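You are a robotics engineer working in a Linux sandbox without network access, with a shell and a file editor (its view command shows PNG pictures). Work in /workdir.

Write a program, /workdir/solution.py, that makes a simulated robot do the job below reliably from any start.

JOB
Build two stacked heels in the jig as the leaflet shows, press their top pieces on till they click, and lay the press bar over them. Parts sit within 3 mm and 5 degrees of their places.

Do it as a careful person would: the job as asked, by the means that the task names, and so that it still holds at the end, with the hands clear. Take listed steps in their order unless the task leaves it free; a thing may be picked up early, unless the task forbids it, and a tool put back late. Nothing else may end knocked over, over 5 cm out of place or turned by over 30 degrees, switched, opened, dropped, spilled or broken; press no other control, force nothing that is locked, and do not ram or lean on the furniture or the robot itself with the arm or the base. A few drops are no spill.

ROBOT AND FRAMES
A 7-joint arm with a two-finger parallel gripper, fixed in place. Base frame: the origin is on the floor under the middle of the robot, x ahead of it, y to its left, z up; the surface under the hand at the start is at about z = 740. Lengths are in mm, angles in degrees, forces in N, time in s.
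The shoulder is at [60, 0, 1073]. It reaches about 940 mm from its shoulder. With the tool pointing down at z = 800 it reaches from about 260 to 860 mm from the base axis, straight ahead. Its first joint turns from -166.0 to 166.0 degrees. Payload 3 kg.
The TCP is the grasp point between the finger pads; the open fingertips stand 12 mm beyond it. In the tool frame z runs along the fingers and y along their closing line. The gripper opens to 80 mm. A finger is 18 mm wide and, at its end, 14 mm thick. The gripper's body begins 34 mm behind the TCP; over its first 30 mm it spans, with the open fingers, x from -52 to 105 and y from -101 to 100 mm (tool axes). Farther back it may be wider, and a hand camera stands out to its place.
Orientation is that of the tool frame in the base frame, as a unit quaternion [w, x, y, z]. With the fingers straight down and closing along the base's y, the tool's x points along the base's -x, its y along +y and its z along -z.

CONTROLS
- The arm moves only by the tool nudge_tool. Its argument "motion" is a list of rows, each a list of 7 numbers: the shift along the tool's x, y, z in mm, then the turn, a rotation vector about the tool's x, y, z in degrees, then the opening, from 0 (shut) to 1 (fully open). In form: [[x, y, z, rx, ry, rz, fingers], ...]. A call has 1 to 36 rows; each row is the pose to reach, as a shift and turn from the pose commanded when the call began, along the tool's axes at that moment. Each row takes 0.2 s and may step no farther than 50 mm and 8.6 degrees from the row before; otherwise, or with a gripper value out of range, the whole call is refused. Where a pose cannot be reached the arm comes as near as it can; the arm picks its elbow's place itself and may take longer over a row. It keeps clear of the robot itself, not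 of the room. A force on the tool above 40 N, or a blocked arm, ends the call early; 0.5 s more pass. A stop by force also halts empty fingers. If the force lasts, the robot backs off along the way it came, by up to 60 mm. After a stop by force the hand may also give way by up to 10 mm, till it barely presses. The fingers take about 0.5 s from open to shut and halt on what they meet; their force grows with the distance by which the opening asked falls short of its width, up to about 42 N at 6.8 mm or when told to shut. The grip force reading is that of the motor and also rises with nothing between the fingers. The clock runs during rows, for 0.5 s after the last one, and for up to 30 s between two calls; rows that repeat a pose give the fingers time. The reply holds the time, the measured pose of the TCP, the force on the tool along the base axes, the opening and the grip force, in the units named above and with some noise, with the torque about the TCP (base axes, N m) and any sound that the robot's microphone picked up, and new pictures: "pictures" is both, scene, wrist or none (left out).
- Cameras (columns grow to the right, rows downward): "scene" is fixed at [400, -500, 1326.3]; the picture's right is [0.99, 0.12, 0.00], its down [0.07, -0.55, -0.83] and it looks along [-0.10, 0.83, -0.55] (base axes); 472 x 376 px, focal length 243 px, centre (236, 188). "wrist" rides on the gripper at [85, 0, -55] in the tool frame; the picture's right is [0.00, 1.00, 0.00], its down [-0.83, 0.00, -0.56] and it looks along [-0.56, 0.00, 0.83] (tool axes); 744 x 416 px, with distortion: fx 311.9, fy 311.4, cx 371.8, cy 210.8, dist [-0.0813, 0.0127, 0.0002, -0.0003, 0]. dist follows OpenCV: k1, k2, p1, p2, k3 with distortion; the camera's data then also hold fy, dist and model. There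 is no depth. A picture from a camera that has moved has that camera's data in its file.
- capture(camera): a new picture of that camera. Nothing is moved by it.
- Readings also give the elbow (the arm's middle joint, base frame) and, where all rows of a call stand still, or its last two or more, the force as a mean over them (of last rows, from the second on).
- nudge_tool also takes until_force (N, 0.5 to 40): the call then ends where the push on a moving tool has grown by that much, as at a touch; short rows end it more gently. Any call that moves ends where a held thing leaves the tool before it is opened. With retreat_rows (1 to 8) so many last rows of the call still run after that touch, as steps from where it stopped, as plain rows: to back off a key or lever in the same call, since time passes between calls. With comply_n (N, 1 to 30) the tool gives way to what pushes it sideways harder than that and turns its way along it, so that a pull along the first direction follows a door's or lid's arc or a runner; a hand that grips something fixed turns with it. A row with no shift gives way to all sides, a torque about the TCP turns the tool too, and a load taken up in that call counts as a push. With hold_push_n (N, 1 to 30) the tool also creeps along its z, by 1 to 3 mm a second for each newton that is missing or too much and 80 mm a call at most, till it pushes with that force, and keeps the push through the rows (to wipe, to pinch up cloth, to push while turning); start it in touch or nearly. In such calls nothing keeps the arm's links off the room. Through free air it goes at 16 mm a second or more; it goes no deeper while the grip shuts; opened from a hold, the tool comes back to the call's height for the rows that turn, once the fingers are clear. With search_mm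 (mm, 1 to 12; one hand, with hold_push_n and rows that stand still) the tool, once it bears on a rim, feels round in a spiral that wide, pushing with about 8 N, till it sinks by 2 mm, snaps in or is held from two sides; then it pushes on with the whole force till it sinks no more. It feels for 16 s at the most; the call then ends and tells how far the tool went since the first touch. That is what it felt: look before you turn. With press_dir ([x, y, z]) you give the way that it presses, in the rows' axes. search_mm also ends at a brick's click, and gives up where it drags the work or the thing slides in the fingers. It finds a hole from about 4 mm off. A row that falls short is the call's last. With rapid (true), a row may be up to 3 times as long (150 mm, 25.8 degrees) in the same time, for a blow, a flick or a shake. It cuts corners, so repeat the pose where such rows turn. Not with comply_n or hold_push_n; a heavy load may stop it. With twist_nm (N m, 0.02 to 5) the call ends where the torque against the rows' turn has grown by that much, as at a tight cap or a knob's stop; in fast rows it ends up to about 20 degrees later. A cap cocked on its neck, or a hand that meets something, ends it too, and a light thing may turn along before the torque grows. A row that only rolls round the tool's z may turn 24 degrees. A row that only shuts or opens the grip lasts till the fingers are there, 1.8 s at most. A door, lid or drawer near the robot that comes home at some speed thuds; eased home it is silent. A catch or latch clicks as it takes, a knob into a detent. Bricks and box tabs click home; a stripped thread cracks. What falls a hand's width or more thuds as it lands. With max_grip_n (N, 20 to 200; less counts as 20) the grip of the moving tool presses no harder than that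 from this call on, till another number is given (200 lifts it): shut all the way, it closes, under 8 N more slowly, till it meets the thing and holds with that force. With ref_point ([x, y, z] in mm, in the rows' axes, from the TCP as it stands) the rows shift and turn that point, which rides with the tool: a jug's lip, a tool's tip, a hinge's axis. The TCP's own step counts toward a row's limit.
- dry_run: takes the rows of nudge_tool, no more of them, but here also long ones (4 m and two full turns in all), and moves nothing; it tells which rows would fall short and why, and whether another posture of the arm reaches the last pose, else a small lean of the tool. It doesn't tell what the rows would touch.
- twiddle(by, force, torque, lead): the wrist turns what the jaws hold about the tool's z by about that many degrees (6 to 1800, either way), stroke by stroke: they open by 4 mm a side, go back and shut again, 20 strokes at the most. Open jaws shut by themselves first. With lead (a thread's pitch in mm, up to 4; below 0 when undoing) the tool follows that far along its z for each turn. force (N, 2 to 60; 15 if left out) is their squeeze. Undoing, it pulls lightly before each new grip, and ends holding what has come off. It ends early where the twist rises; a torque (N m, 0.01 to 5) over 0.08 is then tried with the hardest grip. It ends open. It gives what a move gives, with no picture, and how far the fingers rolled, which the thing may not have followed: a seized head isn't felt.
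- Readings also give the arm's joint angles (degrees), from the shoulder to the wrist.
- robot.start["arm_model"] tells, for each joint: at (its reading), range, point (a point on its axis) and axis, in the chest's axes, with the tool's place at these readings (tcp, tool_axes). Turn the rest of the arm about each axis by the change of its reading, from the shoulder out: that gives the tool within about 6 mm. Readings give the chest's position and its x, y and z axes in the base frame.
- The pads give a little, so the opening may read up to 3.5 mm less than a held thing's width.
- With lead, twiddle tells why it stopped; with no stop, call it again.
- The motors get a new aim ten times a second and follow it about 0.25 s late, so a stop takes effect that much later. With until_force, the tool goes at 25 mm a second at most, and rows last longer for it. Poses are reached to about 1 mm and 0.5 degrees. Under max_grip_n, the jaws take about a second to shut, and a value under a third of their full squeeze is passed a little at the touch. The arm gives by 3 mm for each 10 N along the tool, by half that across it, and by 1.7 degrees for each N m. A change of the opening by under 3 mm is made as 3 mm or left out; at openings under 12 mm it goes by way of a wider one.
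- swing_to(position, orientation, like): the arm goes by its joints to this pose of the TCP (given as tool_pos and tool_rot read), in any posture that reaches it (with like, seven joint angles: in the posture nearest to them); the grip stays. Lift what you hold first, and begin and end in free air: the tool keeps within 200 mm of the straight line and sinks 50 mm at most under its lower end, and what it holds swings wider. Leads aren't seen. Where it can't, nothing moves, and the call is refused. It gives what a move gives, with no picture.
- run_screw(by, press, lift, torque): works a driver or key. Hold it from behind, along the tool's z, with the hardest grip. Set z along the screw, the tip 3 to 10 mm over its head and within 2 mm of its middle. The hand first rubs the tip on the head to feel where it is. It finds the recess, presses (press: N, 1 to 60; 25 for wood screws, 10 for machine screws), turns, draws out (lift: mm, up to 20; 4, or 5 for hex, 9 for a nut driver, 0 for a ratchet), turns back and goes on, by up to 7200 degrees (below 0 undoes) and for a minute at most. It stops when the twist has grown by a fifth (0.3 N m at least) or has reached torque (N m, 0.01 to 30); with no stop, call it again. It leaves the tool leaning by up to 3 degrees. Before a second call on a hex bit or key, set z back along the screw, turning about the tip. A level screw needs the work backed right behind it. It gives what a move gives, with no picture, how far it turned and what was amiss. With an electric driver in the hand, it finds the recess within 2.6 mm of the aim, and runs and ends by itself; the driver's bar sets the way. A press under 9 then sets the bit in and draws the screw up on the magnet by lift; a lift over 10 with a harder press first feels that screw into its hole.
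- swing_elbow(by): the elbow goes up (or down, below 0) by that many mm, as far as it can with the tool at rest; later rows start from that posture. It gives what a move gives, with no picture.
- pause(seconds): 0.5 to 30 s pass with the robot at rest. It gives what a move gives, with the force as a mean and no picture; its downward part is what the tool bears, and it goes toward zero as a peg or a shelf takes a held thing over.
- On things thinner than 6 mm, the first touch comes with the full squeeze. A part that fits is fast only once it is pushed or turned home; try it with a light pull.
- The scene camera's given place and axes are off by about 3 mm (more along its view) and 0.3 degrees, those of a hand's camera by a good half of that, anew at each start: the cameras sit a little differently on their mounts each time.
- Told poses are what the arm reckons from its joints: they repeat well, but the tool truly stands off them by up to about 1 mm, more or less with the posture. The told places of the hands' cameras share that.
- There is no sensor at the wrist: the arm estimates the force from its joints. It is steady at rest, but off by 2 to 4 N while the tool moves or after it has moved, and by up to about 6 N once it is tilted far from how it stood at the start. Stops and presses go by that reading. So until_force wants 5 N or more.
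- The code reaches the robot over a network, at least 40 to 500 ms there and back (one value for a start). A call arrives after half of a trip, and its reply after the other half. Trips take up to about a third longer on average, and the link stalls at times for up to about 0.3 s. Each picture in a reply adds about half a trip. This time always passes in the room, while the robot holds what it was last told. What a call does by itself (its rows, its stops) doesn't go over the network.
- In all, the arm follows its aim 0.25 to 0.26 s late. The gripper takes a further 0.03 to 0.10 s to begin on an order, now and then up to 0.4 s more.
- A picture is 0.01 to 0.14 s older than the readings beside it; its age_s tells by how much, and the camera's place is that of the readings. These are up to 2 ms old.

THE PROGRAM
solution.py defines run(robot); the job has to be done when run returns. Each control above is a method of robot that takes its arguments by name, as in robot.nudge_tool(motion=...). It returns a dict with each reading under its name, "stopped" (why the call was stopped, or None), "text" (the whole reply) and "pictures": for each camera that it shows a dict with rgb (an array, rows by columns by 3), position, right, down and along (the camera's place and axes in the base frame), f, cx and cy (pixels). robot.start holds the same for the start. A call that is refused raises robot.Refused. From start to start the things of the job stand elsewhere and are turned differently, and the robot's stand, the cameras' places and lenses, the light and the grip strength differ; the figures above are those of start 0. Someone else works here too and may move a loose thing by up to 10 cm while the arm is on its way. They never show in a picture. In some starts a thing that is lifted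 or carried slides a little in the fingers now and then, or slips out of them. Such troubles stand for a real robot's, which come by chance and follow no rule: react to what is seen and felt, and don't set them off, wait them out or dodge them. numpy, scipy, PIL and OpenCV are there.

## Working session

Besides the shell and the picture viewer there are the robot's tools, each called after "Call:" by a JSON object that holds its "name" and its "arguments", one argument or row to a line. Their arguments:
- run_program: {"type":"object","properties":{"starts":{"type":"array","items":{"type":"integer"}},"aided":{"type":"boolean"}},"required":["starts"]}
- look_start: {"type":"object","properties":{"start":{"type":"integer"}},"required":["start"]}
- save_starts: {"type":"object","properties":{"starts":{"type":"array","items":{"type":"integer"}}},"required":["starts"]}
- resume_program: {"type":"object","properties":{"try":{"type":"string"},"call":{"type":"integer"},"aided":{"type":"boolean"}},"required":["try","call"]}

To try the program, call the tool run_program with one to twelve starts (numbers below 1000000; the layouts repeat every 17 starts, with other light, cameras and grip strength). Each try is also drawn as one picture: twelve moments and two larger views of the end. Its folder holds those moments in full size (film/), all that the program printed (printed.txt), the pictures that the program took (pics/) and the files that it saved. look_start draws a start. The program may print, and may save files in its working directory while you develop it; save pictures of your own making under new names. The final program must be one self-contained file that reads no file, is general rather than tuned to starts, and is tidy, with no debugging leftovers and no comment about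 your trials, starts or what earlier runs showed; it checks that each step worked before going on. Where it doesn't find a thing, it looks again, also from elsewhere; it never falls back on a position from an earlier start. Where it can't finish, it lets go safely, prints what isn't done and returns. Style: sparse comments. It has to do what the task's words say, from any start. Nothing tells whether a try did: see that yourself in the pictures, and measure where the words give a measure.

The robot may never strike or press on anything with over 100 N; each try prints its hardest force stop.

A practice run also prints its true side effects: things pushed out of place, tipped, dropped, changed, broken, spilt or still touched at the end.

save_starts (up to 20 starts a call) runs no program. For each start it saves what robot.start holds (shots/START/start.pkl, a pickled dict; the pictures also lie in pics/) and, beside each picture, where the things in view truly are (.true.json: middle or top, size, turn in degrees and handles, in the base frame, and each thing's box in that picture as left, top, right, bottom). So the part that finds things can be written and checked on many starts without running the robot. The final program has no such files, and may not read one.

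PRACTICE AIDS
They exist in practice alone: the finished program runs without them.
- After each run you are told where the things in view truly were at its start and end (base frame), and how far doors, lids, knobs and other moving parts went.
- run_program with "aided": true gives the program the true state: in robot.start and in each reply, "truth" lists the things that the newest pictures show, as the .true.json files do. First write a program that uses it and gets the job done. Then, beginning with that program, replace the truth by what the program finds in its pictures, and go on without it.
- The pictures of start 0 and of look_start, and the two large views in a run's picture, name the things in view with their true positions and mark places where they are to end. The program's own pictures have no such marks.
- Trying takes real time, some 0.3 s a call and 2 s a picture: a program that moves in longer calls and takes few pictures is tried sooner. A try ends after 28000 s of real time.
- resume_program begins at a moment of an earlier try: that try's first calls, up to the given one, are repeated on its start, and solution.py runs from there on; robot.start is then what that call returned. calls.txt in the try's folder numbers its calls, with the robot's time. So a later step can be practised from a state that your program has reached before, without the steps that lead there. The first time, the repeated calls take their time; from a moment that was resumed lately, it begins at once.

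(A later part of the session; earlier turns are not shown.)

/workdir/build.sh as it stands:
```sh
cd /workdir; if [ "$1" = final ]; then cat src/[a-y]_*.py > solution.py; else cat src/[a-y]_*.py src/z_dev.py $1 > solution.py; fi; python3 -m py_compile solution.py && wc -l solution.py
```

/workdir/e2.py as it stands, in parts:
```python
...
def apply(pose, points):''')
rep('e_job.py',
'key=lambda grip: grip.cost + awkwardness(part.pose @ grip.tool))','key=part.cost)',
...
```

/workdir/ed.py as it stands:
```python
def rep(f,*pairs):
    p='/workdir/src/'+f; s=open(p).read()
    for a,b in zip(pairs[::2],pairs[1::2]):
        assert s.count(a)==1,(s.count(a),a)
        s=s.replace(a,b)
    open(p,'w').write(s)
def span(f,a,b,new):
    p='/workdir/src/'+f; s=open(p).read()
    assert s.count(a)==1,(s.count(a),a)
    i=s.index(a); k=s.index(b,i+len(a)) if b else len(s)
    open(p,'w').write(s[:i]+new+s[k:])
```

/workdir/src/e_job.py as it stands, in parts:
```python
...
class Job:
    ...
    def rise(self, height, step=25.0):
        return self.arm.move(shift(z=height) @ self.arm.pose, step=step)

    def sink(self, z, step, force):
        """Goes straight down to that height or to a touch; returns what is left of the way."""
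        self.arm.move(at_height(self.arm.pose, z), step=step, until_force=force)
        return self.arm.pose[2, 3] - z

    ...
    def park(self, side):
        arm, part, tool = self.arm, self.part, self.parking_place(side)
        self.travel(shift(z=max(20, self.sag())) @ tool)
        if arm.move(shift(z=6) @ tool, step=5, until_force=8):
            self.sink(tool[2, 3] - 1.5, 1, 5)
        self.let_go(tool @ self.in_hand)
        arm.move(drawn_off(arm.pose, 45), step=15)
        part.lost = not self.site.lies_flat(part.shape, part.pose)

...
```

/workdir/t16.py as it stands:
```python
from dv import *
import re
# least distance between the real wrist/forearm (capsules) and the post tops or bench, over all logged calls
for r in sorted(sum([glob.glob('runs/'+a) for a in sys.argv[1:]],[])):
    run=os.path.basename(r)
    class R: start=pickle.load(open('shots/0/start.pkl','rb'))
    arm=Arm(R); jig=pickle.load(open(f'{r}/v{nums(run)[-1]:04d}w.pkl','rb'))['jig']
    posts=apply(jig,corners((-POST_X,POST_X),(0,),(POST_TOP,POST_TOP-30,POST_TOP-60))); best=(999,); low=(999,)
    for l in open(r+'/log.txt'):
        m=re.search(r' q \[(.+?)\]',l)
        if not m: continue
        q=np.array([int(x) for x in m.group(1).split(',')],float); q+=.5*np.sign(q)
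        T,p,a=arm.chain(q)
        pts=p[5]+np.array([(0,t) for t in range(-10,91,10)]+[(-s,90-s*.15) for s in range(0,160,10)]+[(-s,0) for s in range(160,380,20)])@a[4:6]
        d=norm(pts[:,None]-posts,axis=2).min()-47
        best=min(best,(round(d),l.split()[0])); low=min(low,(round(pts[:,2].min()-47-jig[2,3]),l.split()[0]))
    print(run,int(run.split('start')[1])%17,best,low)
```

```bash
cd /workdir && python3 t16.py '039_*'; grep -c "leant\|was blocked" runs/039_*/log.txt | tr '\n' ' '; echo; grep -B4 -A2 "passed its limit" runs/039_start348/log.txt | cut -c1-280; echo; grep -B6 -A1 "trouble: the hand met" runs/039_start348/log.txt runs/039_start351/log.txt -h | cut -c1-250; for s in 348 351; do grep -A22 "trouble: the hand met" runs/039_start$s/log.txt | grep APPROACH; done
```

```text
039_start340 0 (27, '236') (123, '236')
039_start341 1 (55, '111') (68, '118')
039_start343 3 (59, '138') (149, '180')
039_start347 7 (47, '115') (109, '112')
039_start348 8 (37, '314') (97, '314')
039_start349 9 (34, '259') (119, '152')
039_start351 11 (34, '277') (96, '277')
039_start352 12 (59, '368') (126, '314')
039_start353 13 (24, '306') (123, '306')
039_start354 14 (48, '127') (63, '123')
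runs/039_start340/log.txt:0 runs/039_start341/log.txt:0 runs/039_start343/log.txt:0 runs/039_start347/log.txt:0 runs/039_start348/log.txt:0 runs/039_start349/log.txt:0 runs/039_start351/log.txt:0 runs/039_start352/log.txt:0 runs/039_start353/log.txt:0 runs/039_start354/log.txt:0 
PARKING_PLACE = (array([ 562.58, -348.62,  754.31,  111.1 ,  179.9 ]), array([ 572.76, -346.33,  740.6 ,  102.1 ,    0.  ])) (0.1s)
 115 t=243.4 3x[-10.8, -29.7, -0.1, 0.1, -0.0, -0.0, 0.6]  -> [561.8, -348.9, 774.4] F [-1.4, 0.3, -1.8] g 57.8 q [-23, 38, -10, 111, 13, 30, 25] 
 116 t=244.7 3x[0.0, 0.8, 14.1, 0.1, 0.1, -0.1, 0.6] {'until_force': 8} -> [563.3, -348.5, 760.2] F [-0.6, 0.0, -0.3] g 57.8 q [-24, 40, -10, 111, 13, 29, 25] 
 117 t=247.0 8x[0.0, -0.0, 7.4, -0.0, 0.0, 0.0, 0.6] {'until_force': 5} -> [563.3, -348.8, 753.9] F [-0.5, 0.6, 1.6] g 57.8 q [-24, 41, -10, 110, 13, 29, 25] 
 118 t=248.0 4x[0.0, 0.0, 0.0, -0.0, -0.0, -0.0, 0.8]  -> [563.2, -348.4, 752.3] F [0.8, 0.9, 0.0] g 65.8 q [-24, 41, -10, 110, 13, 29, 25] stopped in row 1: the force on the tool passed its limit at 40 N (the readings are from after the stop)
 119 t=249.2 3x[-0.1, 0.0, -45.0, 0.0, 0.0, 0.0, 0.8]  -> [563.0, -347.8, 797.2] F [-0.6, 2.2, -1.6] g 65.8 q [-23, 35, -11, 112, 12, 32, 26] 
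 120 t=254.9 25x[-0.6, -0.7, -32.4, -0.1, 0.1, -171.0, 0.9]  -> [562.7, -348.9, 830.0] F [-0.7, 0.1, -0.8] g 68.7 q [-52, 32, 18, 112, -16, 37, -125] 

   fit approach red lift chg [-0.03 -0.49 -0.03 -0.   -0.    0.06] sup 0.99 seen 1.00
   fit approach red lift chg [-0.02  0.   -0.03 -0.   -0.    0.01] sup 0.99 seen 1.00
APPROACH = ('red lift', array([ 418.33,   95.01,  740.57, -147.5 ,    0.  ]), ('cost', 0, 'w', 49.7, array([ 0.  ,  6.95, 14.  ]), -180, 'lean', 0)) (7.8s)
 181 t=385.7 3x[-0.0, 1.2, 0.0, 0.1, -0.1, -0.2, 0.8]  -> [422.6, 89.2, 831.8] F [-0.7, 0.1, -2.3] g 61.7 q [3, 3, 10, 160, -1, 16, -17] 
 182 t=389.2 14x[0.4, 0.1, 63.2, 0.1, -0.1, 0.3, 0.8] {'until_force': 10} -> [421.8, 89.2, 768.8] F [-1.1, 0.2, -2.1] g 61.7 q [7, 16, 3, 158, -10, 5, -11] 
 183 t=391.3 7x[-0.2, -0.2, 14.2, 0.1, -0.1, 0.3, 0.8] {'until_force': 8} -> [422.3, 88.7, 760.9] F [0.1, 1.7, -1.6] g 61.7 q [10, 18, 0, 157, -11, 3, -9] stopped in row 7: TOUCH
PRINT trouble: the hand met something on its way to the red lift
PRINT Setback with a red lift: the hand met something on its way to the red lift.
--
   fit approach brown lift chg [-0.84  0.48 -0.01  0.    0.   -0.5 ] sup 0.99 seen 1.00
   fit approach brown lift chg [ 0.    0.   -0.01  0.    0.   -0.  ] sup 0.99 seen 1.00
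APPROACH = ('brown lift', array([617.29, 343.1 , 739.98, -30.98,   0.01]), ('cost', 0, 'w', 56.7, array([ 0.  , 10.45, 14.  ]), 0, 'lean', 0)) (10.0s)
 121 t=259.6 3x[-0.0, 2.1, -0.0, -0.2, -0.7, 0.2, 0.9]  -> [623.0, 352.2, 829.3] F [0.2, 0.2, 2.7] g 69.1 q [32, 38, 0, 100, 0, 40, 62] 
 122 t=263.1 14x[0.4, -0.6, 61.3, 0.3, 0.2, 0.2, 0.9] {'until_force': 10} -> [622.9, 351.9, 767.4] F [-0.4, 0.6, 0.6] g 69.1 q [32, 45, 0, 98, 0, 36, 63] 
 123 t=265.2 6x[0.4, 0.0, 13.4, -0.1, 0.4, -0.2, 0.9] {'until_force': 8} -> [622.7, 352.8, 761.3] F [0.8, 1.5, 1.7] g 69.1 q [32, 46, 0, 97, 0, 36, 62] stopped in row 6: TOUCH
PRINT trouble: the hand met something on its way to the brown lift
PRINT Setback with a brown lift: the hand met something on its way to the brown lift.
APPROACH = ('red lift', array([ 427.56,   35.64,  740.58, -151.  ,    0.  ]), ('cost', 0, 'w', 49.7, array([ 0.  ,  6.95, 14.  ]), -180, 'lean', 0)) (3.3s)
APPROACH = ('brown lift', array([613.24, 312.44, 739.97, -30.51,   0.01]), ('cost', 106.0, 'w', 56.7, array([ 0.  , 10.45, 13.5 ]), -180, 'lean', 0)) (6.7s)
```

```bash
cd /workdir && python3 - <<'EOF'
from ed import *
rep('e_job.py','''            self.sink(tool[2, 3] - 1.5, 1, 5)
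        self.let_go''','''            self.sink(tool[2, 3] - 1, 1, 5)
        self.rise(1)  # keeps the opening fingertips off the bench
        self.let_go''')
EOF
sh build.sh final && rm -rf src_v6 && cp -r src src_v6 && awk 'length>120' solution.py | wc -l; md5sum solution.py
```

```text
1401 solution.py
0
6010b9034b49996e136a4ebd83b54c6e  solution.py
```

Call:
{"name": "run_program", "arguments": {
  "starts": [410,412,413,414,416,418,420,422,423,424,426,433]
}}

```text
start 410: the program ran to its end; ended at 905 s after 445 calls; force stops 0; side effects: none; picture: runs/040_start410/film.png
truly, at the start (base frame, mm): heel seat middle [90.0, 686.0, 773.0], turned 115.0 degrees; heel lift middle [408.0, 332.0, 744.0], turned 19.0 degrees; heel lift middle [352.0, 641.0, 744.0], turned -45.0 degrees; heel lift middle [333.0, 396.0, 744.0], turned 118.0 degrees; heel lift middle [258.0, 685.0, 744.0], turned 150.0 degrees; heel lift middle [501.0, 704.0, 744.0], turned -76.0 degrees; heel seat middle [466.0, 256.0, 773.0], turned -155.0 degrees; heel lift middle [748.0, 343.0, 744.0], turned -76.0 degrees; heel lift middle [553.0, 143.0, 744.0], turned -130.0 degrees; heel lift middle [846.0, 181.0, 744.0], turned -123.0 degrees; heel lift middle [731.0, 61.0, 744.0], turned 106.0 degrees; heel lift middle [696.0, 276.0, 744.0], turned 59.0 degrees; press bar middle [578.0, 493.0, 748.0], turned -31.0 degrees; top piece middle [232.0, 810.0, 745.0], turned 22.0 degrees; top piece middle [648.0, 174.0, 745.0], turned 12.0 degrees
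truly, at the end (base frame, mm): heel seat middle [451.0, 463.0, 785.0], turned -45.0 degrees; heel lift middle [450.0, 462.0, 770.0], turned -46.0 degrees; heel lift middle [449.0, 462.0, 779.0], turned -45.0 degrees; heel lift middle [447.0, 460.0, 788.0], turned -45.0 degrees; heel lift middle [446.0, 458.0, 797.0], turned -46.0 degrees; heel lift middle [445.0, 457.0, 806.0], turned -45.0 degrees; heel seat middle [534.0, 381.0, 785.0], turned -45.0 degrees; heel lift middle [533.0, 379.0, 770.0], turned -47.0 degrees; heel lift middle [532.0, 378.0, 779.0], turned -45.0 degrees; heel lift middle [530.0, 377.0, 788.0], turned -45.0 degrees; heel lift middle [529.0, 375.0, 797.0], turned -45.0 degrees; heel lift middle [528.0, 375.0, 806.0], turned -45.0 degrees; press bar middle [484.0, 414.0, 830.0], turned -45.0 degrees; top piece middle [444.0, 456.0, 817.0], turned -45.0 degrees; top piece middle [527.0, 374.0, 817.0], turned -45.0 degrees; leaflet middle [797.0, 580.0, 873.0], turned -46.0 degrees
Setback with a heel seat: the heel seat is not where it was.
Both heels are built and the press bar lies on them.

start 412: the program ran to its end; ended at 917 s after 457 calls; force stops 0; side effects: none; picture: runs/040_start412/film.png
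truly, at the start (base frame, mm): heel seat middle [622.0, 256.0, 773.0], turned 82.0 degrees; heel lift middle [441.0, 405.0, 744.0], turned 158.0 degrees; heel lift middle [721.0, 419.0, 744.0], turned -113.0 degrees; heel lift middle [772.0, 315.0, 744.0], turned 10.0 degrees; heel lift middle [552.0, 573.0, 744.0], turned -135.0 degrees; heel lift middle [433.0, 97.0, 744.0], turned 55.0 degrees; heel seat middle [644.0, -192.0, 773.0], turned -159.0 degrees; heel lift middle [868.0, -229.0, 744.0], turned -162.0 degrees; heel lift middle [359.0, -365.0, 744.0], turned 133.0 degrees; heel lift middle [433.0, -254.0, 744.0], turned 146.0 degrees; heel lift middle [546.0, -427.0, 744.0], turned 63.0 degrees; heel lift middle [437.0, -429.0, 744.0], turned 9.0 degrees; press bar middle [757.0, -90.0, 748.0], turned 83.0 degrees; top piece middle [572.0, 350.0, 745.0], turned -2.0 degrees; top piece middle [542.0, -282.0, 745.0], turned 110.0 degrees
truly, at the end (base frame, mm): heel seat middle [598.0, 58.0, 785.0], turned -90.0 degrees; heel lift middle [596.0, 58.0, 770.0], turned -90.0 degrees; heel lift middle [594.0, 59.0, 779.0], turned -90.0 degrees; heel lift middle [593.0, 58.0, 788.0], turned -91.0 degrees; heel lift middle [590.0, 59.0, 797.0], turned -90.0 degrees; heel lift middle [589.0, 58.0, 806.0], turned -91.0 degrees; heel seat middle [597.0, -58.0, 785.0], turned -90.0 degrees; heel lift middle [595.0, -59.0, 770.0], turned -90.0 degrees; heel lift middle [594.0, -59.0, 779.0], turned -90.0 degrees; heel lift middle [592.0, -58.0, 788.0], turned -90.0 degrees; heel lift middle [591.0, -59.0, 797.0], turned -90.0 degrees; heel lift middle [588.0, -58.0, 806.0], turned -87.0 degrees; press bar middle [585.0, 0.0, 830.0], turned 90.0 degrees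; top piece middle [587.0, 58.0, 817.0], turned -90.0 degrees; top piece middle [587.0, -58.0, 817.0], turned -90.0 degrees; leaflet middle [922.0, 123.0, 873.0], turned -92.0 degrees
Setback with a brown lift: the arm did not get to its goal (stopped in row 5: the held thing left the tool; the commanded pose is now the measured one).
Setback with a brown lift: the brown lift has slid too far in the fingers.
Setback with a green lift: the arm did not get to its goal (stopped in row 13: the held thing left the tool; the commanded pose is now the measured one).
Both heels are built and the press bar lies on them.

start 413: the program ran to its end; ended at 872 s after 409 calls; force stops 0; side effects: none; picture: runs/040_start413/film.png
truly, at the start (base frame, mm): heel seat middle [348.0, 623.0, 773.0], turned -126.0 degrees; heel lift middle [370.0, 780.0, 744.0], turned 127.0 degrees; heel lift middle [167.0, 457.0, 744.0], turned -115.0 degrees; heel lift middle [665.0, 478.0, 744.0], turned -167.0 degrees; heel lift middle [43.0, 641.0, 744.0], turned -119.0 degrees; heel lift middle [250.0, 316.0, 744.0], turned 75.0 degrees; heel seat middle [355.0, 350.0, 773.0], turned -136.0 degrees; heel lift middle [862.0, 13.0, 744.0], turned -57.0 degrees; heel lift middle [788.0, 202.0, 744.0], turned -15.0 degrees; heel lift middle [499.0, 101.0, 744.0], turned 106.0 degrees; heel lift middle [431.0, 191.0, 744.0], turned -76.0 degrees; heel lift middle [870.0, 173.0, 744.0], turned 49.0 degrees; press bar middle [563.0, 470.0, 748.0], turned -45.0 degrees; top piece middle [523.0, 650.0, 745.0], turned -129.0 degrees; top piece middle [768.0, 407.0, 745.0], turned 139.0 degrees
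truly, at the end (base frame, mm): heel seat middle [488.0, 428.0, 785.0], turned -45.0 degrees; heel lift middle [487.0, 427.0, 770.0], turned -45.0 degrees; heel lift middle [485.0, 426.0, 779.0], turned -45.0 degrees; heel lift middle [484.0, 425.0, 788.0], turned -45.0 degrees; heel lift middle [483.0, 424.0, 797.0], turned -45.0 degrees; heel lift middle [481.0, 422.0, 806.0], turned -46.0 degrees; heel seat middle [569.0, 346.0, 785.0], turned -45.0 degrees; heel lift middle [568.0, 344.0, 770.0], turned -45.0 degrees; heel lift middle [567.0, 343.0, 779.0], turned -45.0 degrees; heel lift middle [566.0, 342.0, 788.0], turned -45.0 degrees; heel lift middle [564.0, 340.0, 797.0], turned -45.0 degrees; heel lift middle [562.0, 340.0, 806.0], turned -45.0 degrees; press bar middle [520.0, 378.0, 830.0], turned -45.0 degrees; top piece middle [480.0, 421.0, 817.0], turned -45.0 degrees; top piece middle [562.0, 338.0, 817.0], turned -45.0 degrees; leaflet middle [831.0, 570.0, 873.0], turned -37.0 degrees
Setback with a tan lift: the arm did not get to its goal (stopped in row 6: the held thing left the tool; the commanded pose is now the measured one).
Both heels are built and the press bar lies on them.

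start 414: the program ran to its end; ended at 683 s after 346 calls; force stops 1, the hardest at 40 N; side effects: none; picture: runs/040_start414/film.png
truly, at the start (base frame, mm): heel seat middle [512.0, 445.0, 773.0], turned -97.0 degrees; heel lift middle [616.0, 402.0, 744.0], turned 140.0 degrees; heel lift middle [705.0, 187.0, 744.0], turned -55.0 degrees; heel lift middle [377.0, 177.0, 744.0], turned 1.0 degrees; heel lift middle [494.0, 156.0, 744.0], turned 24.0 degrees; heel lift middle [632.0, 274.0, 744.0], turned -12.0 degrees; heel seat middle [400.0, -291.0, 773.0], turned 36.0 degrees; heel lift middle [455.0, 19.0, 744.0], turned -146.0 degrees; heel lift middle [539.0, -557.0, 744.0], turned -98.0 degrees; heel lift middle [505.0, -197.0, 744.0], turned 127.0 degrees; heel lift middle [635.0, -306.0, 744.0], turned 80.0 degrees; heel lift middle [393.0, -192.0, 744.0], turned 166.0 degrees; press bar middle [732.0, -210.0, 748.0], turned -92.0 degrees; top piece middle [742.0, 388.0, 745.0], turned -34.0 degrees; top piece middle [732.0, 108.0, 745.0], turned -27.0 degrees
truly, at the end (base frame, mm): heel seat middle [597.0, 58.0, 785.0], turned -89.0 degrees; heel lift middle [596.0, 58.0, 770.0], turned -89.0 degrees; heel lift middle [594.0, 58.0, 779.0], turned -89.0 degrees; heel lift middle [591.0, 58.0, 788.0], turned -89.0 degrees; heel lift middle [589.0, 58.0, 797.0], turned -89.0 degrees; heel lift middle [588.0, 58.0, 806.0], turned -89.0 degrees; heel seat middle [597.0, -58.0, 785.0], turned -90.0 degrees; heel lift middle [595.0, -59.0, 770.0], turned -90.0 degrees; heel lift middle [594.0, -59.0, 779.0], turned -89.0 degrees; heel lift middle [592.0, -58.0, 788.0], turned -90.0 degrees; heel lift middle [590.0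, -59.0, 797.0], turned -90.0 degrees; heel lift middle [588.0, -59.0, 806.0], turned -90.0 degrees; press bar middle [585.0, 1.0, 830.0], turned -90.0 degrees; top piece middle [586.0, 58.0, 817.0], turned -89.0 degrees; top piece middle [587.0, -58.0, 817.0], turned -91.0 degrees; leaflet middle [951.0, -45.0, 873.0], turned -87.0 degrees
Setback with a brown lift: the hand met something on its way to the brown lift.
Both heels are built and the press bar lies on them.

start 416: the program ran to its end; ended at 862 s after 409 calls; force stops 0; side effects: none; picture: runs/040_start416/film.png
truly, at the start (base frame, mm): heel seat middle [523.0, 384.0, 773.0], turned -107.0 degrees; heel lift middle [644.0, 152.0, 744.0], turned -179.0 degrees; heel lift middle [489.0, 243.0, 744.0], turned -85.0 degrees; heel lift middle [423.0, 89.0, 744.0], turned -148.0 degrees; heel lift middle [700.0, 270.0, 744.0], turned -96.0 degrees; heel lift middle [784.0, -62.0, 744.0], turned -72.0 degrees; heel seat middle [760.0, -323.0, 773.0], turned -137.0 degrees; heel lift middle [586.0, -328.0, 744.0], turned 102.0 degrees; heel lift middle [418.0, -585.0, 744.0], turned -95.0 degrees; heel lift middle [652.0, -469.0, 744.0], turned -164.0 degrees; heel lift middle [509.0, -562.0, 744.0], turned -154.0 degrees; heel lift middle [768.0, -511.0, 744.0], turned -23.0 degrees; press bar middle [684.0, -170.0, 748.0], turned -90.0 degrees; top piece middle [611.0, 62.0, 745.0], turned -81.0 degrees; top piece middle [574.0, -473.0, 745.0], turned -168.0 degrees
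truly, at the end (base frame, mm): heel seat middle [598.0, -92.0, 785.0], turned -90.0 degrees; heel lift middle [596.0, -91.0, 770.0], turned -90.0 degrees; heel lift middle [594.0, -91.0, 779.0], turned -89.0 degrees; heel lift middle [592.0, -92.0, 788.0], turned -89.0 degrees; heel lift middle [591.0, -92.0, 797.0], turned -90.0 degrees; heel lift middle [588.0, -92.0, 806.0], turned -90.0 degrees; heel seat middle [598.0, -208.0, 785.0], turned -89.0 degrees; heel lift middle [596.0, -209.0, 770.0], turned -89.0 degrees; heel lift middle [594.0, -209.0, 779.0], turned -89.0 degrees; heel lift middle [592.0, -208.0, 788.0], turned -89.0 degrees; heel lift middle [590.0, -208.0, 797.0], turned -90.0 degrees; heel lift middle [589.0, -208.0, 806.0], turned -91.0 degrees; press bar middle [585.0, -150.0, 830.0], turned -90.0 degrees; top piece middle [587.0, -92.0, 817.0], turned -89.0 degrees; top piece middle [587.0, -208.0, 817.0], turned -90.0 degrees; leaflet middle [943.0, -141.0, 873.0], turned -95.0 degrees
Setback with a red lift: the jaws missed the red lift.
Both heels are built and the press bar lies on them.

start 418: the program ran to its end; ended at 877 s after 423 calls; force stops 0; side effects: none; picture: runs/040_start418/film.png
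truly, at the start (base frame, mm): heel seat middle [149.0, 774.0, 773.0], turned -100.0 degrees; heel lift middle [441.0, 681.0, 744.0], turned -125.0 degrees; heel lift middle [296.0, 529.0, 744.0], turned 26.0 degrees; heel lift middle [371.0, 291.0, 744.0], turned -71.0 degrees; heel lift middle [220.0, 466.0, 744.0], turned 132.0 degrees; heel lift middle [641.0, 404.0, 744.0], turned -76.0 degrees; heel seat middle [891.0, 111.0, 773.0], turned 17.0 degrees; heel lift middle [683.0, 306.0, 744.0], turned 71.0 degrees; heel lift middle [755.0, 174.0, 744.0], turned 159.0 degrees; heel lift middle [800.0, 32.0, 744.0], turned 81.0 degrees; heel lift middle [451.0, 218.0, 744.0], turned 58.0 degrees; heel lift middle [560.0, 106.0, 744.0], turned -112.0 degrees; press bar middle [610.0, 541.0, 748.0], turned -43.0 degrees; top piece middle [322.0, 721.0, 745.0], turned 64.0 degrees; top piece middle [684.0, 136.0, 745.0], turned 29.0 degrees
truly, at the end (base frame, mm): heel seat middle [452.0, 464.0, 785.0], turned -45.0 degrees; heel lift middle [450.0, 463.0, 770.0], turned -47.0 degrees; heel lift middle [449.0, 462.0, 779.0], turned -46.0 degrees; heel lift middle [448.0, 460.0, 788.0], turned -46.0 degrees; heel lift middle [446.0, 459.0, 797.0], turned -46.0 degrees; heel lift middle [445.0, 457.0, 806.0], turned -44.0 degrees; heel seat middle [534.0, 382.0, 785.0], turned -45.0 degrees; heel lift middle [533.0, 381.0, 770.0], turned -46.0 degrees; heel lift middle [532.0, 380.0, 779.0], turned -45.0 degrees; heel lift middle [531.0, 378.0, 788.0], turned -45.0 degrees; heel lift middle [530.0, 377.0, 797.0], turned -45.0 degrees; heel lift middle [528.0, 376.0, 806.0], turned -44.0 degrees; press bar middle [485.0, 414.0, 830.0], turned -45.0 degrees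; top piece middle [444.0, 457.0, 817.0], turned -45.0 degrees; top piece middle [527.0, 374.0, 817.0], turned -45.0 degrees; leaflet middle [788.0, 607.0, 873.0], turned -57.0 degrees
Setback with a cream lift: the arm did not get to its goal (stopped in row 20: the held thing left the tool; the commanded pose is now the measured one).
Setback with a cream lift: the arm did not get to its goal (stopped in row 11: the held thing left the tool; the commanded pose is now the measured one).
Both heels are built and the press bar lies on them.

start 420: the program ran to its end; ended at 1264 s after 598 calls; force stops 0; side effects: none; picture: runs/040_start420/film.png
truly, at the start (base frame, mm): heel seat middle [143.0, 599.0, 773.0], turned -179.0 degrees; heel lift middle [183.0, 482.0, 744.0], turned -123.0 degrees; heel lift middle [235.0, 802.0, 744.0], turned 159.0 degrees; heel lift middle [307.0, 714.0, 744.0], turned 178.0 degrees; heel lift middle [444.0, 551.0, 744.0], turned 137.0 degrees; heel lift middle [345.0, 423.0, 744.0], turned -172.0 degrees; heel seat middle [796.0, -44.0, 773.0], turned 175.0 degrees; heel lift middle [493.0, 255.0, 744.0], turned 16.0 degrees; heel lift middle [673.0, 199.0, 744.0], turned -76.0 degrees; heel lift middle [873.0, 199.0, 744.0], turned 21.0 degrees; heel lift middle [801.0, 131.0, 744.0], turned 160.0 degrees; heel lift middle [818.0, 258.0, 744.0], turned 34.0 degrees; press bar middle [693.0, 489.0, 748.0], turned -26.0 degrees; top piece middle [367.0, 786.0, 745.0], turned 177.0 degrees; top piece middle [734.0, 267.0, 745.0], turned 152.0 degrees
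truly, at the end (base frame, mm): heel seat middle [522.0, 464.0, 785.0], turned -45.0 degrees; heel lift middle [522.0, 463.0, 770.0], turned -46.0 degrees; heel lift middle [520.0, 462.0, 779.0], turned -45.0 degrees; heel lift middle [519.0, 461.0, 788.0], turned -45.0 degrees; heel lift middle [518.0, 460.0, 797.0], turned -45.0 degrees; heel lift middle [516.0, 458.0, 806.0], turned -45.0 degrees; heel seat middle [605.0, 381.0, 785.0], turned -44.0 degrees; heel lift middle [605.0, 380.0, 770.0], turned -44.0 degrees; heel lift middle [603.0, 379.0, 779.0], turned -44.0 degrees; heel lift middle [602.0, 378.0, 788.0], turned -43.0 degrees; heel lift middle [601.0, 376.0, 797.0], turned -44.0 degrees; heel lift middle [600.0, 375.0, 806.0], turned -44.0 degrees; press bar middle [556.0, 414.0, 830.0], turned -45.0 degrees; top piece middle [515.0, 457.0, 817.0], turned -43.0 degrees; top piece middle [598.0, 374.0, 817.0], turned -45.0 degrees; leaflet middle [842.0, 609.0, 873.0], turned -41.0 degrees
Setback with a heel seat: the arm did not get to its goal (stopped in row 23: the held thing left the tool; the commanded pose is now the measured one).
Setback with a red lift: the arm did not get to its goal (stopped in row 18: the held thing left the tool; the commanded pose is now the measured one).
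Setback with a top piece: the top piece has slid too far in the fingers.
Setback with a top piece: the arm did not get to its goal (stopped in row 7: the held thing left the tool; the commanded pose is now the measured one).
Setback with a top piece: the arm did not get to its goal (stopped in row 10: the held thing left the tool; the commanded pose is now the measured one).
Both heels are built and the press bar lies on them.

start 422: the program ran to its end; ended at 935 s after 413 calls; force stops 0; side effects: none; picture: runs/040_start422/film.png
truly, at the start (base frame, mm): heel seat middle [692.0, 429.0, 773.0], turned -23.0 degrees; heel lift middle [555.0, 311.0, 744.0], turned 147.0 degrees; heel lift middle [727.0, 184.0, 744.0], turned -73.0 degrees; heel lift middle [604.0, 135.0, 744.0], turned -162.0 degrees; heel lift middle [437.0, 456.0, 744.0], turned 80.0 degrees; heel lift middle [759.0, -119.0, 744.0], turned -49.0 degrees; heel seat middle [851.0, -300.0, 773.0], turned -146.0 degrees; heel lift middle [769.0, -526.0, 744.0], turned 147.0 degrees; heel lift middle [376.0, -297.0, 744.0], turned 142.0 degrees; heel lift middle [394.0, -491.0, 744.0], turned -85.0 degrees; heel lift middle [763.0, -204.0, 744.0], turned 164.0 degrees; heel lift middle [685.0, -301.0, 744.0], turned -48.0 degrees; press bar middle [696.0, -115.0, 748.0], turned -89.0 degrees; top piece middle [727.0, 269.0, 745.0], turned 39.0 degrees; top piece middle [436.0, -186.0, 745.0], turned 140.0 degrees
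truly, at the end (base frame, mm): heel seat middle [598.0, 8.0, 785.0], turned -90.0 degrees; heel lift middle [596.0, 8.0, 770.0], turned -89.0 degrees; heel lift middle [594.0, 8.0, 779.0], turned -90.0 degrees; heel lift middle [592.0, 8.0, 788.0], turned -91.0 degrees; heel lift middle [590.0, 8.0, 797.0], turned -90.0 degrees; heel lift middle [589.0, 8.0, 806.0], turned -87.0 degrees; heel seat middle [597.0, -109.0, 785.0], turned -89.0 degrees; heel lift middle [596.0, -109.0, 770.0], turned -89.0 degrees; heel lift middle [594.0, -108.0, 779.0], turned -90.0 degrees; heel lift middle [592.0, -109.0, 788.0], turned -89.0 degrees; heel lift middle [590.0, -109.0, 797.0], turned -90.0 degrees; heel lift middle [589.0, -108.0, 806.0], turned -90.0 degrees; press bar middle [586.0, -50.0, 830.0], turned -90.0 degrees; top piece middle [587.0, 8.0, 817.0], turned -90.0 degrees; top piece middle [587.0, -109.0, 817.0], turned -90.0 degrees; leaflet middle [915.0, 44.0, 873.0], turned -87.0 degrees
Both heels are built and the press bar lies on them.

start 423: the program ran to its end; ended at 954 s after 419 calls; force stops 1, the hardest at 40 N; side effects: none; picture: runs/040_start423/film.png
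truly, at the start (base frame, mm): heel seat middle [458.0, 349.0, 773.0], turned 22.0 degrees; heel lift middle [622.0, 410.0, 744.0], turned -166.0 degrees; heel lift middle [701.0, 11.0, 744.0], turned -177.0 degrees; heel lift middle [506.0, 204.0, 744.0], turned -126.0 degrees; heel lift middle [629.0, 147.0, 744.0], turned 123.0 degrees; heel lift middle [812.0, 94.0, 744.0], turned -5.0 degrees; heel seat middle [537.0, -379.0, 773.0], turned -77.0 degrees; heel lift middle [560.0, -277.0, 744.0], turned 14.0 degrees; heel lift middle [443.0, -651.0, 744.0], turned -150.0 degrees; heel lift middle [660.0, -567.0, 744.0], turned 21.0 degrees; heel lift middle [739.0, -438.0, 744.0], turned 29.0 degrees; heel lift middle [392.0, -497.0, 744.0], turned 29.0 degrees; press bar middle [746.0, -222.0, 748.0], turned 97.0 degrees; top piece middle [622.0, 263.0, 745.0], turned 88.0 degrees; top piece middle [424.0, -281.0, 745.0], turned -154.0 degrees
truly, at the end (base frame, mm): heel seat middle [597.0, -42.0, 785.0], turned -90.0 degrees; heel lift middle [595.0, -42.0, 770.0], turned -90.0 degrees; heel lift middle [594.0, -42.0, 779.0], turned -90.0 degrees; heel lift middle [592.0, -41.0, 788.0], turned -90.0 degrees; heel lift middle [590.0, -42.0, 797.0], turned -90.0 degrees; heel lift middle [588.0, -42.0, 806.0], turned -88.0 degrees; heel seat middle [597.0, -158.0, 785.0], turned -90.0 degrees; heel lift middle [595.0, -158.0, 770.0], turned -89.0 degrees; heel lift middle [594.0, -158.0, 779.0], turned -90.0 degrees; heel lift middle [592.0, -158.0, 788.0], turned -90.0 degrees; heel lift middle [590.0, -158.0, 797.0], turned -90.0 degrees; heel lift middle [588.0, -158.0, 806.0], turned -90.0 degrees; press bar middle [586.0, -100.0, 830.0], turned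 90.0 degrees; top piece middle [587.0, -42.0, 817.0], turned -89.0 degrees; top piece middle [587.0, -158.0, 817.0], turned -90.0 degrees; leaflet middle [918.0, -173.0, 873.0], turned -85.0 degrees
Both heels are built and the press bar lies on them.

start 424: the program ran to its end; ended at 908 s after 393 calls; force stops 0; side effects: none; picture: runs/040_start424/film.png
truly, at the start (base frame, mm): heel seat middle [600.0, 626.0, 773.0], turned 57.0 degrees; heel lift middle [692.0, 321.0, 744.0], turned 109.0 degrees; heel lift middle [775.0, 415.0, 744.0], turned 95.0 degrees; heel lift middle [407.0, 521.0, 744.0], turned -74.0 degrees; heel lift middle [392.0, 225.0, 744.0], turned 128.0 degrees; heel lift middle [477.0, 158.0, 744.0], turned -82.0 degrees; heel seat middle [590.0, -27.0, 773.0], turned -33.0 degrees; heel lift middle [754.0, -112.0, 744.0], turned -169.0 degrees; heel lift middle [370.0, -22.0, 744.0], turned -83.0 degrees; heel lift middle [866.0, -231.0, 744.0], turned -49.0 degrees; heel lift middle [588.0, -168.0, 744.0], turned 105.0 degrees; heel lift middle [457.0, -284.0, 744.0], turned 70.0 degrees; press bar middle [724.0, 103.0, 748.0], turned -69.0 degrees; top piece middle [567.0, 333.0, 745.0], turned -77.0 degrees; top piece middle [647.0, -289.0, 745.0], turned -28.0 degrees
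truly, at the end (base frame, mm): heel seat middle [597.0, 208.0, 785.0], turned -89.0 degrees; heel lift middle [596.0, 208.0, 770.0], turned -89.0 degrees; heel lift middle [593.0, 208.0, 779.0], turned -89.0 degrees; heel lift middle [591.0, 208.0, 788.0], turned -89.0 degrees; heel lift middle [590.0, 208.0, 797.0], turned -89.0 degrees; heel lift middle [588.0, 208.0, 806.0], turned -86.0 degrees; heel seat middle [598.0, 92.0, 785.0], turned -90.0 degrees; heel lift middle [596.0, 92.0, 770.0], turned -90.0 degrees; heel lift middle [595.0, 92.0, 779.0], turned -90.0 degrees; heel lift middle [593.0, 92.0, 788.0], turned -90.0 degrees; heel lift middle [591.0, 92.0, 797.0], turned -90.0 degrees; heel lift middle [589.0, 92.0, 806.0], turned -93.0 degrees; press bar middle [585.0, 149.0, 830.0], turned -90.0 degrees; top piece middle [587.0, 208.0, 817.0], turned -89.0 degrees; top piece middle [587.0, 92.0, 817.0], turned -91.0 degrees; leaflet middle [928.0, 75.0, 873.0], turned -84.0 degrees
Both heels are built and the press bar lies on them.

start 426: the program ran to its end; ended at 699 s after 348 calls; force stops 0; side effects: none; picture: runs/040_start426/film.png
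truly, at the start (base frame, mm): heel seat middle [385.0, 713.0, 773.0], turned -28.0 degrees; heel lift middle [458.0, 572.0, 744.0], turned 126.0 degrees; heel lift middle [687.0, 618.0, 744.0], turned 59.0 degrees; heel lift middle [482.0, 296.0, 744.0], turned -59.0 degrees; heel lift middle [441.0, 453.0, 744.0], turned 16.0 degrees; heel lift middle [666.0, 493.0, 744.0], turned -78.0 degrees; heel seat middle [742.0, 63.0, 773.0], turned 32.0 degrees; heel lift middle [666.0, -74.0, 744.0], turned 139.0 degrees; heel lift middle [370.0, 53.0, 744.0], turned 162.0 degrees; heel lift middle [636.0, -284.0, 744.0], turned -32.0 degrees; heel lift middle [521.0, -7.0, 744.0], turned 96.0 degrees; heel lift middle [360.0, 174.0, 744.0], turned 86.0 degrees; press bar middle [720.0, 263.0, 748.0], turned -87.0 degrees; top piece middle [592.0, 483.0, 745.0], turned -28.0 degrees; top piece middle [520.0, -188.0, 745.0], turned 173.0 degrees
truly, at the end (base frame, mm): heel seat middle [597.0, 308.0, 785.0], turned -91.0 degrees; heel lift middle [596.0, 308.0, 770.0], turned -90.0 degrees; heel lift middle [594.0, 308.0, 779.0], turned -92.0 degrees; heel lift middle [592.0, 308.0, 788.0], turned -92.0 degrees; heel lift middle [590.0, 308.0, 797.0], turned -92.0 degrees; heel lift middle [588.0, 308.0, 806.0], turned -91.0 degrees; heel seat middle [598.0, 192.0, 785.0], turned -90.0 degrees; heel lift middle [596.0, 191.0, 770.0], turned -89.0 degrees; heel lift middle [595.0, 192.0, 779.0], turned -90.0 degrees; heel lift middle [593.0, 192.0, 788.0], turned -90.0 degrees; heel lift middle [591.0, 191.0, 797.0], turned -89.0 degrees; heel lift middle [589.0, 192.0, 806.0], turned -89.0 degrees; press bar middle [585.0, 251.0, 830.0], turned -90.0 degrees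; top piece middle [587.0, 309.0, 817.0], turned -90.0 degrees; top piece middle [587.0, 192.0, 817.0], turned -90.0 degrees; leaflet middle [932.0, 211.0, 873.0], turned -93.0 degrees
Both heels are built and the press bar lies on them.

start 433: the program ran to its end; ended at 957 s after 396 calls; force stops 0; side effects: none; picture: runs/040_start433/film.png
truly, at the start (base frame, mm): heel seat middle [523.0, 384.0, 773.0], turned -107.0 degrees; heel lift middle [644.0, 152.0, 744.0], turned -179.0 degrees; heel lift middle [489.0, 243.0, 744.0], turned -85.0 degrees; heel lift middle [423.0, 90.0, 744.0], turned -148.0 degrees; heel lift middle [700.0, 270.0, 744.0], turned -96.0 degrees; heel lift middle [784.0, -62.0, 744.0], turned -72.0 degrees; heel seat middle [760.0, -323.0, 773.0], turned -137.0 degrees; heel lift middle [586.0, -328.0, 744.0], turned 102.0 degrees; heel lift middle [418.0, -585.0, 744.0], turned -95.0 degrees; heel lift middle [652.0, -469.0, 744.0], turned -164.0 degrees; heel lift middle [509.0, -561.0, 744.0], turned -154.0 degrees; heel lift middle [768.0, -510.0, 744.0], turned -23.0 degrees; press bar middle [684.0, -170.0, 748.0], turned -90.0 degrees; top piece middle [611.0, 62.0, 745.0], turned -81.0 degrees; top piece middle [574.0, -473.0, 745.0], turned -168.0 degrees
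truly, at the end (base frame, mm): heel seat middle [598.0, -92.0, 785.0], turned -90.0 degrees; heel lift middle [596.0, -92.0, 770.0], turned -90.0 degrees; heel lift middle [594.0, -92.0, 779.0], turned -90.0 degrees; heel lift middle [592.0, -92.0, 788.0], turned -90.0 degrees; heel lift middle [590.0, -92.0, 797.0], turned -90.0 degrees; heel lift middle [589.0, -92.0, 806.0], turned -91.0 degrees; heel seat middle [598.0, -208.0, 785.0], turned -89.0 degrees; heel lift middle [596.0, -209.0, 770.0], turned -91.0 degrees; heel lift middle [594.0, -209.0, 779.0], turned -90.0 degrees; heel lift middle [592.0, -208.0, 788.0], turned -90.0 degrees; heel lift middle [590.0, -209.0, 797.0], turned -90.0 degrees; heel lift middle [589.0, -209.0, 806.0], turned -89.0 degrees; press bar middle [585.0, -150.0, 830.0], turned -90.0 degrees; top piece middle [587.0, -92.0, 817.0], turned -90.0 degrees; top piece middle [587.0, -208.0, 817.0], turned -90.0 degrees; leaflet middle [943.0, -141.0, 873.0], turned -95.0 degrees
Both heels are built and the press bar lies on them.
```

View /workdir/runs/040_start420/film.png

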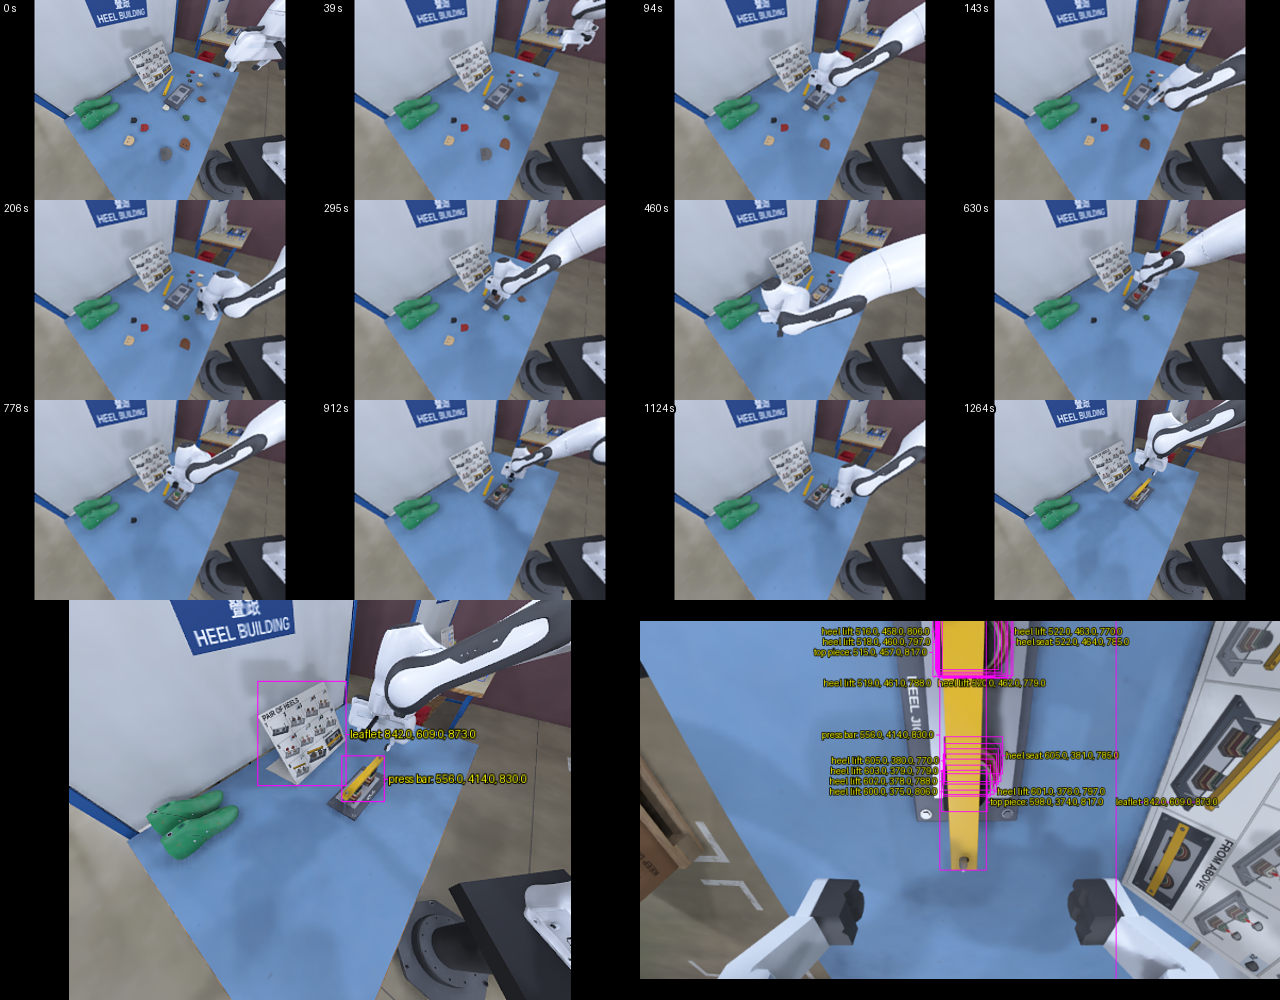

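```bash
cd /workdir && md5sum solution.py runs/040_start420/solution.py; grep -c "DEV\|pickle\|imwrite\|open(" solution.py; grep -n "#" solution.py | grep -v -- "-----"
```

```text
6010b9034b49996e136a4ebd83b54c6e  solution.py
6010b9034b49996e136a4ebd83b54c6e  runs/040_start420/solution.py
0
365:    if shape is BAR:  # it glares, and nothing else has its outline
857:    # skew of the jaws, their play, the fingertips' height over the part's underside, and what that costs
951:    # moving about
1016:    # finding things
1090:    # taking a part
1100:        # the arm picks its posture itself, so tall things get a wider berth
1211:            # a shift along the line of sight hardly shows, so the smaller slide is preferred
1221:    # setting it down again
1226:        upturned = 102 if shape in (SEAT, TOP) else 0  # these have a right side: on edge is better than upside down
1265:        self.rise(1)  # keeps the opening fingertips off the bench
1270:    # fitting it
1308:            # the palm has to stay above the pins, so the lowest lift slides the last of its way by itself
```

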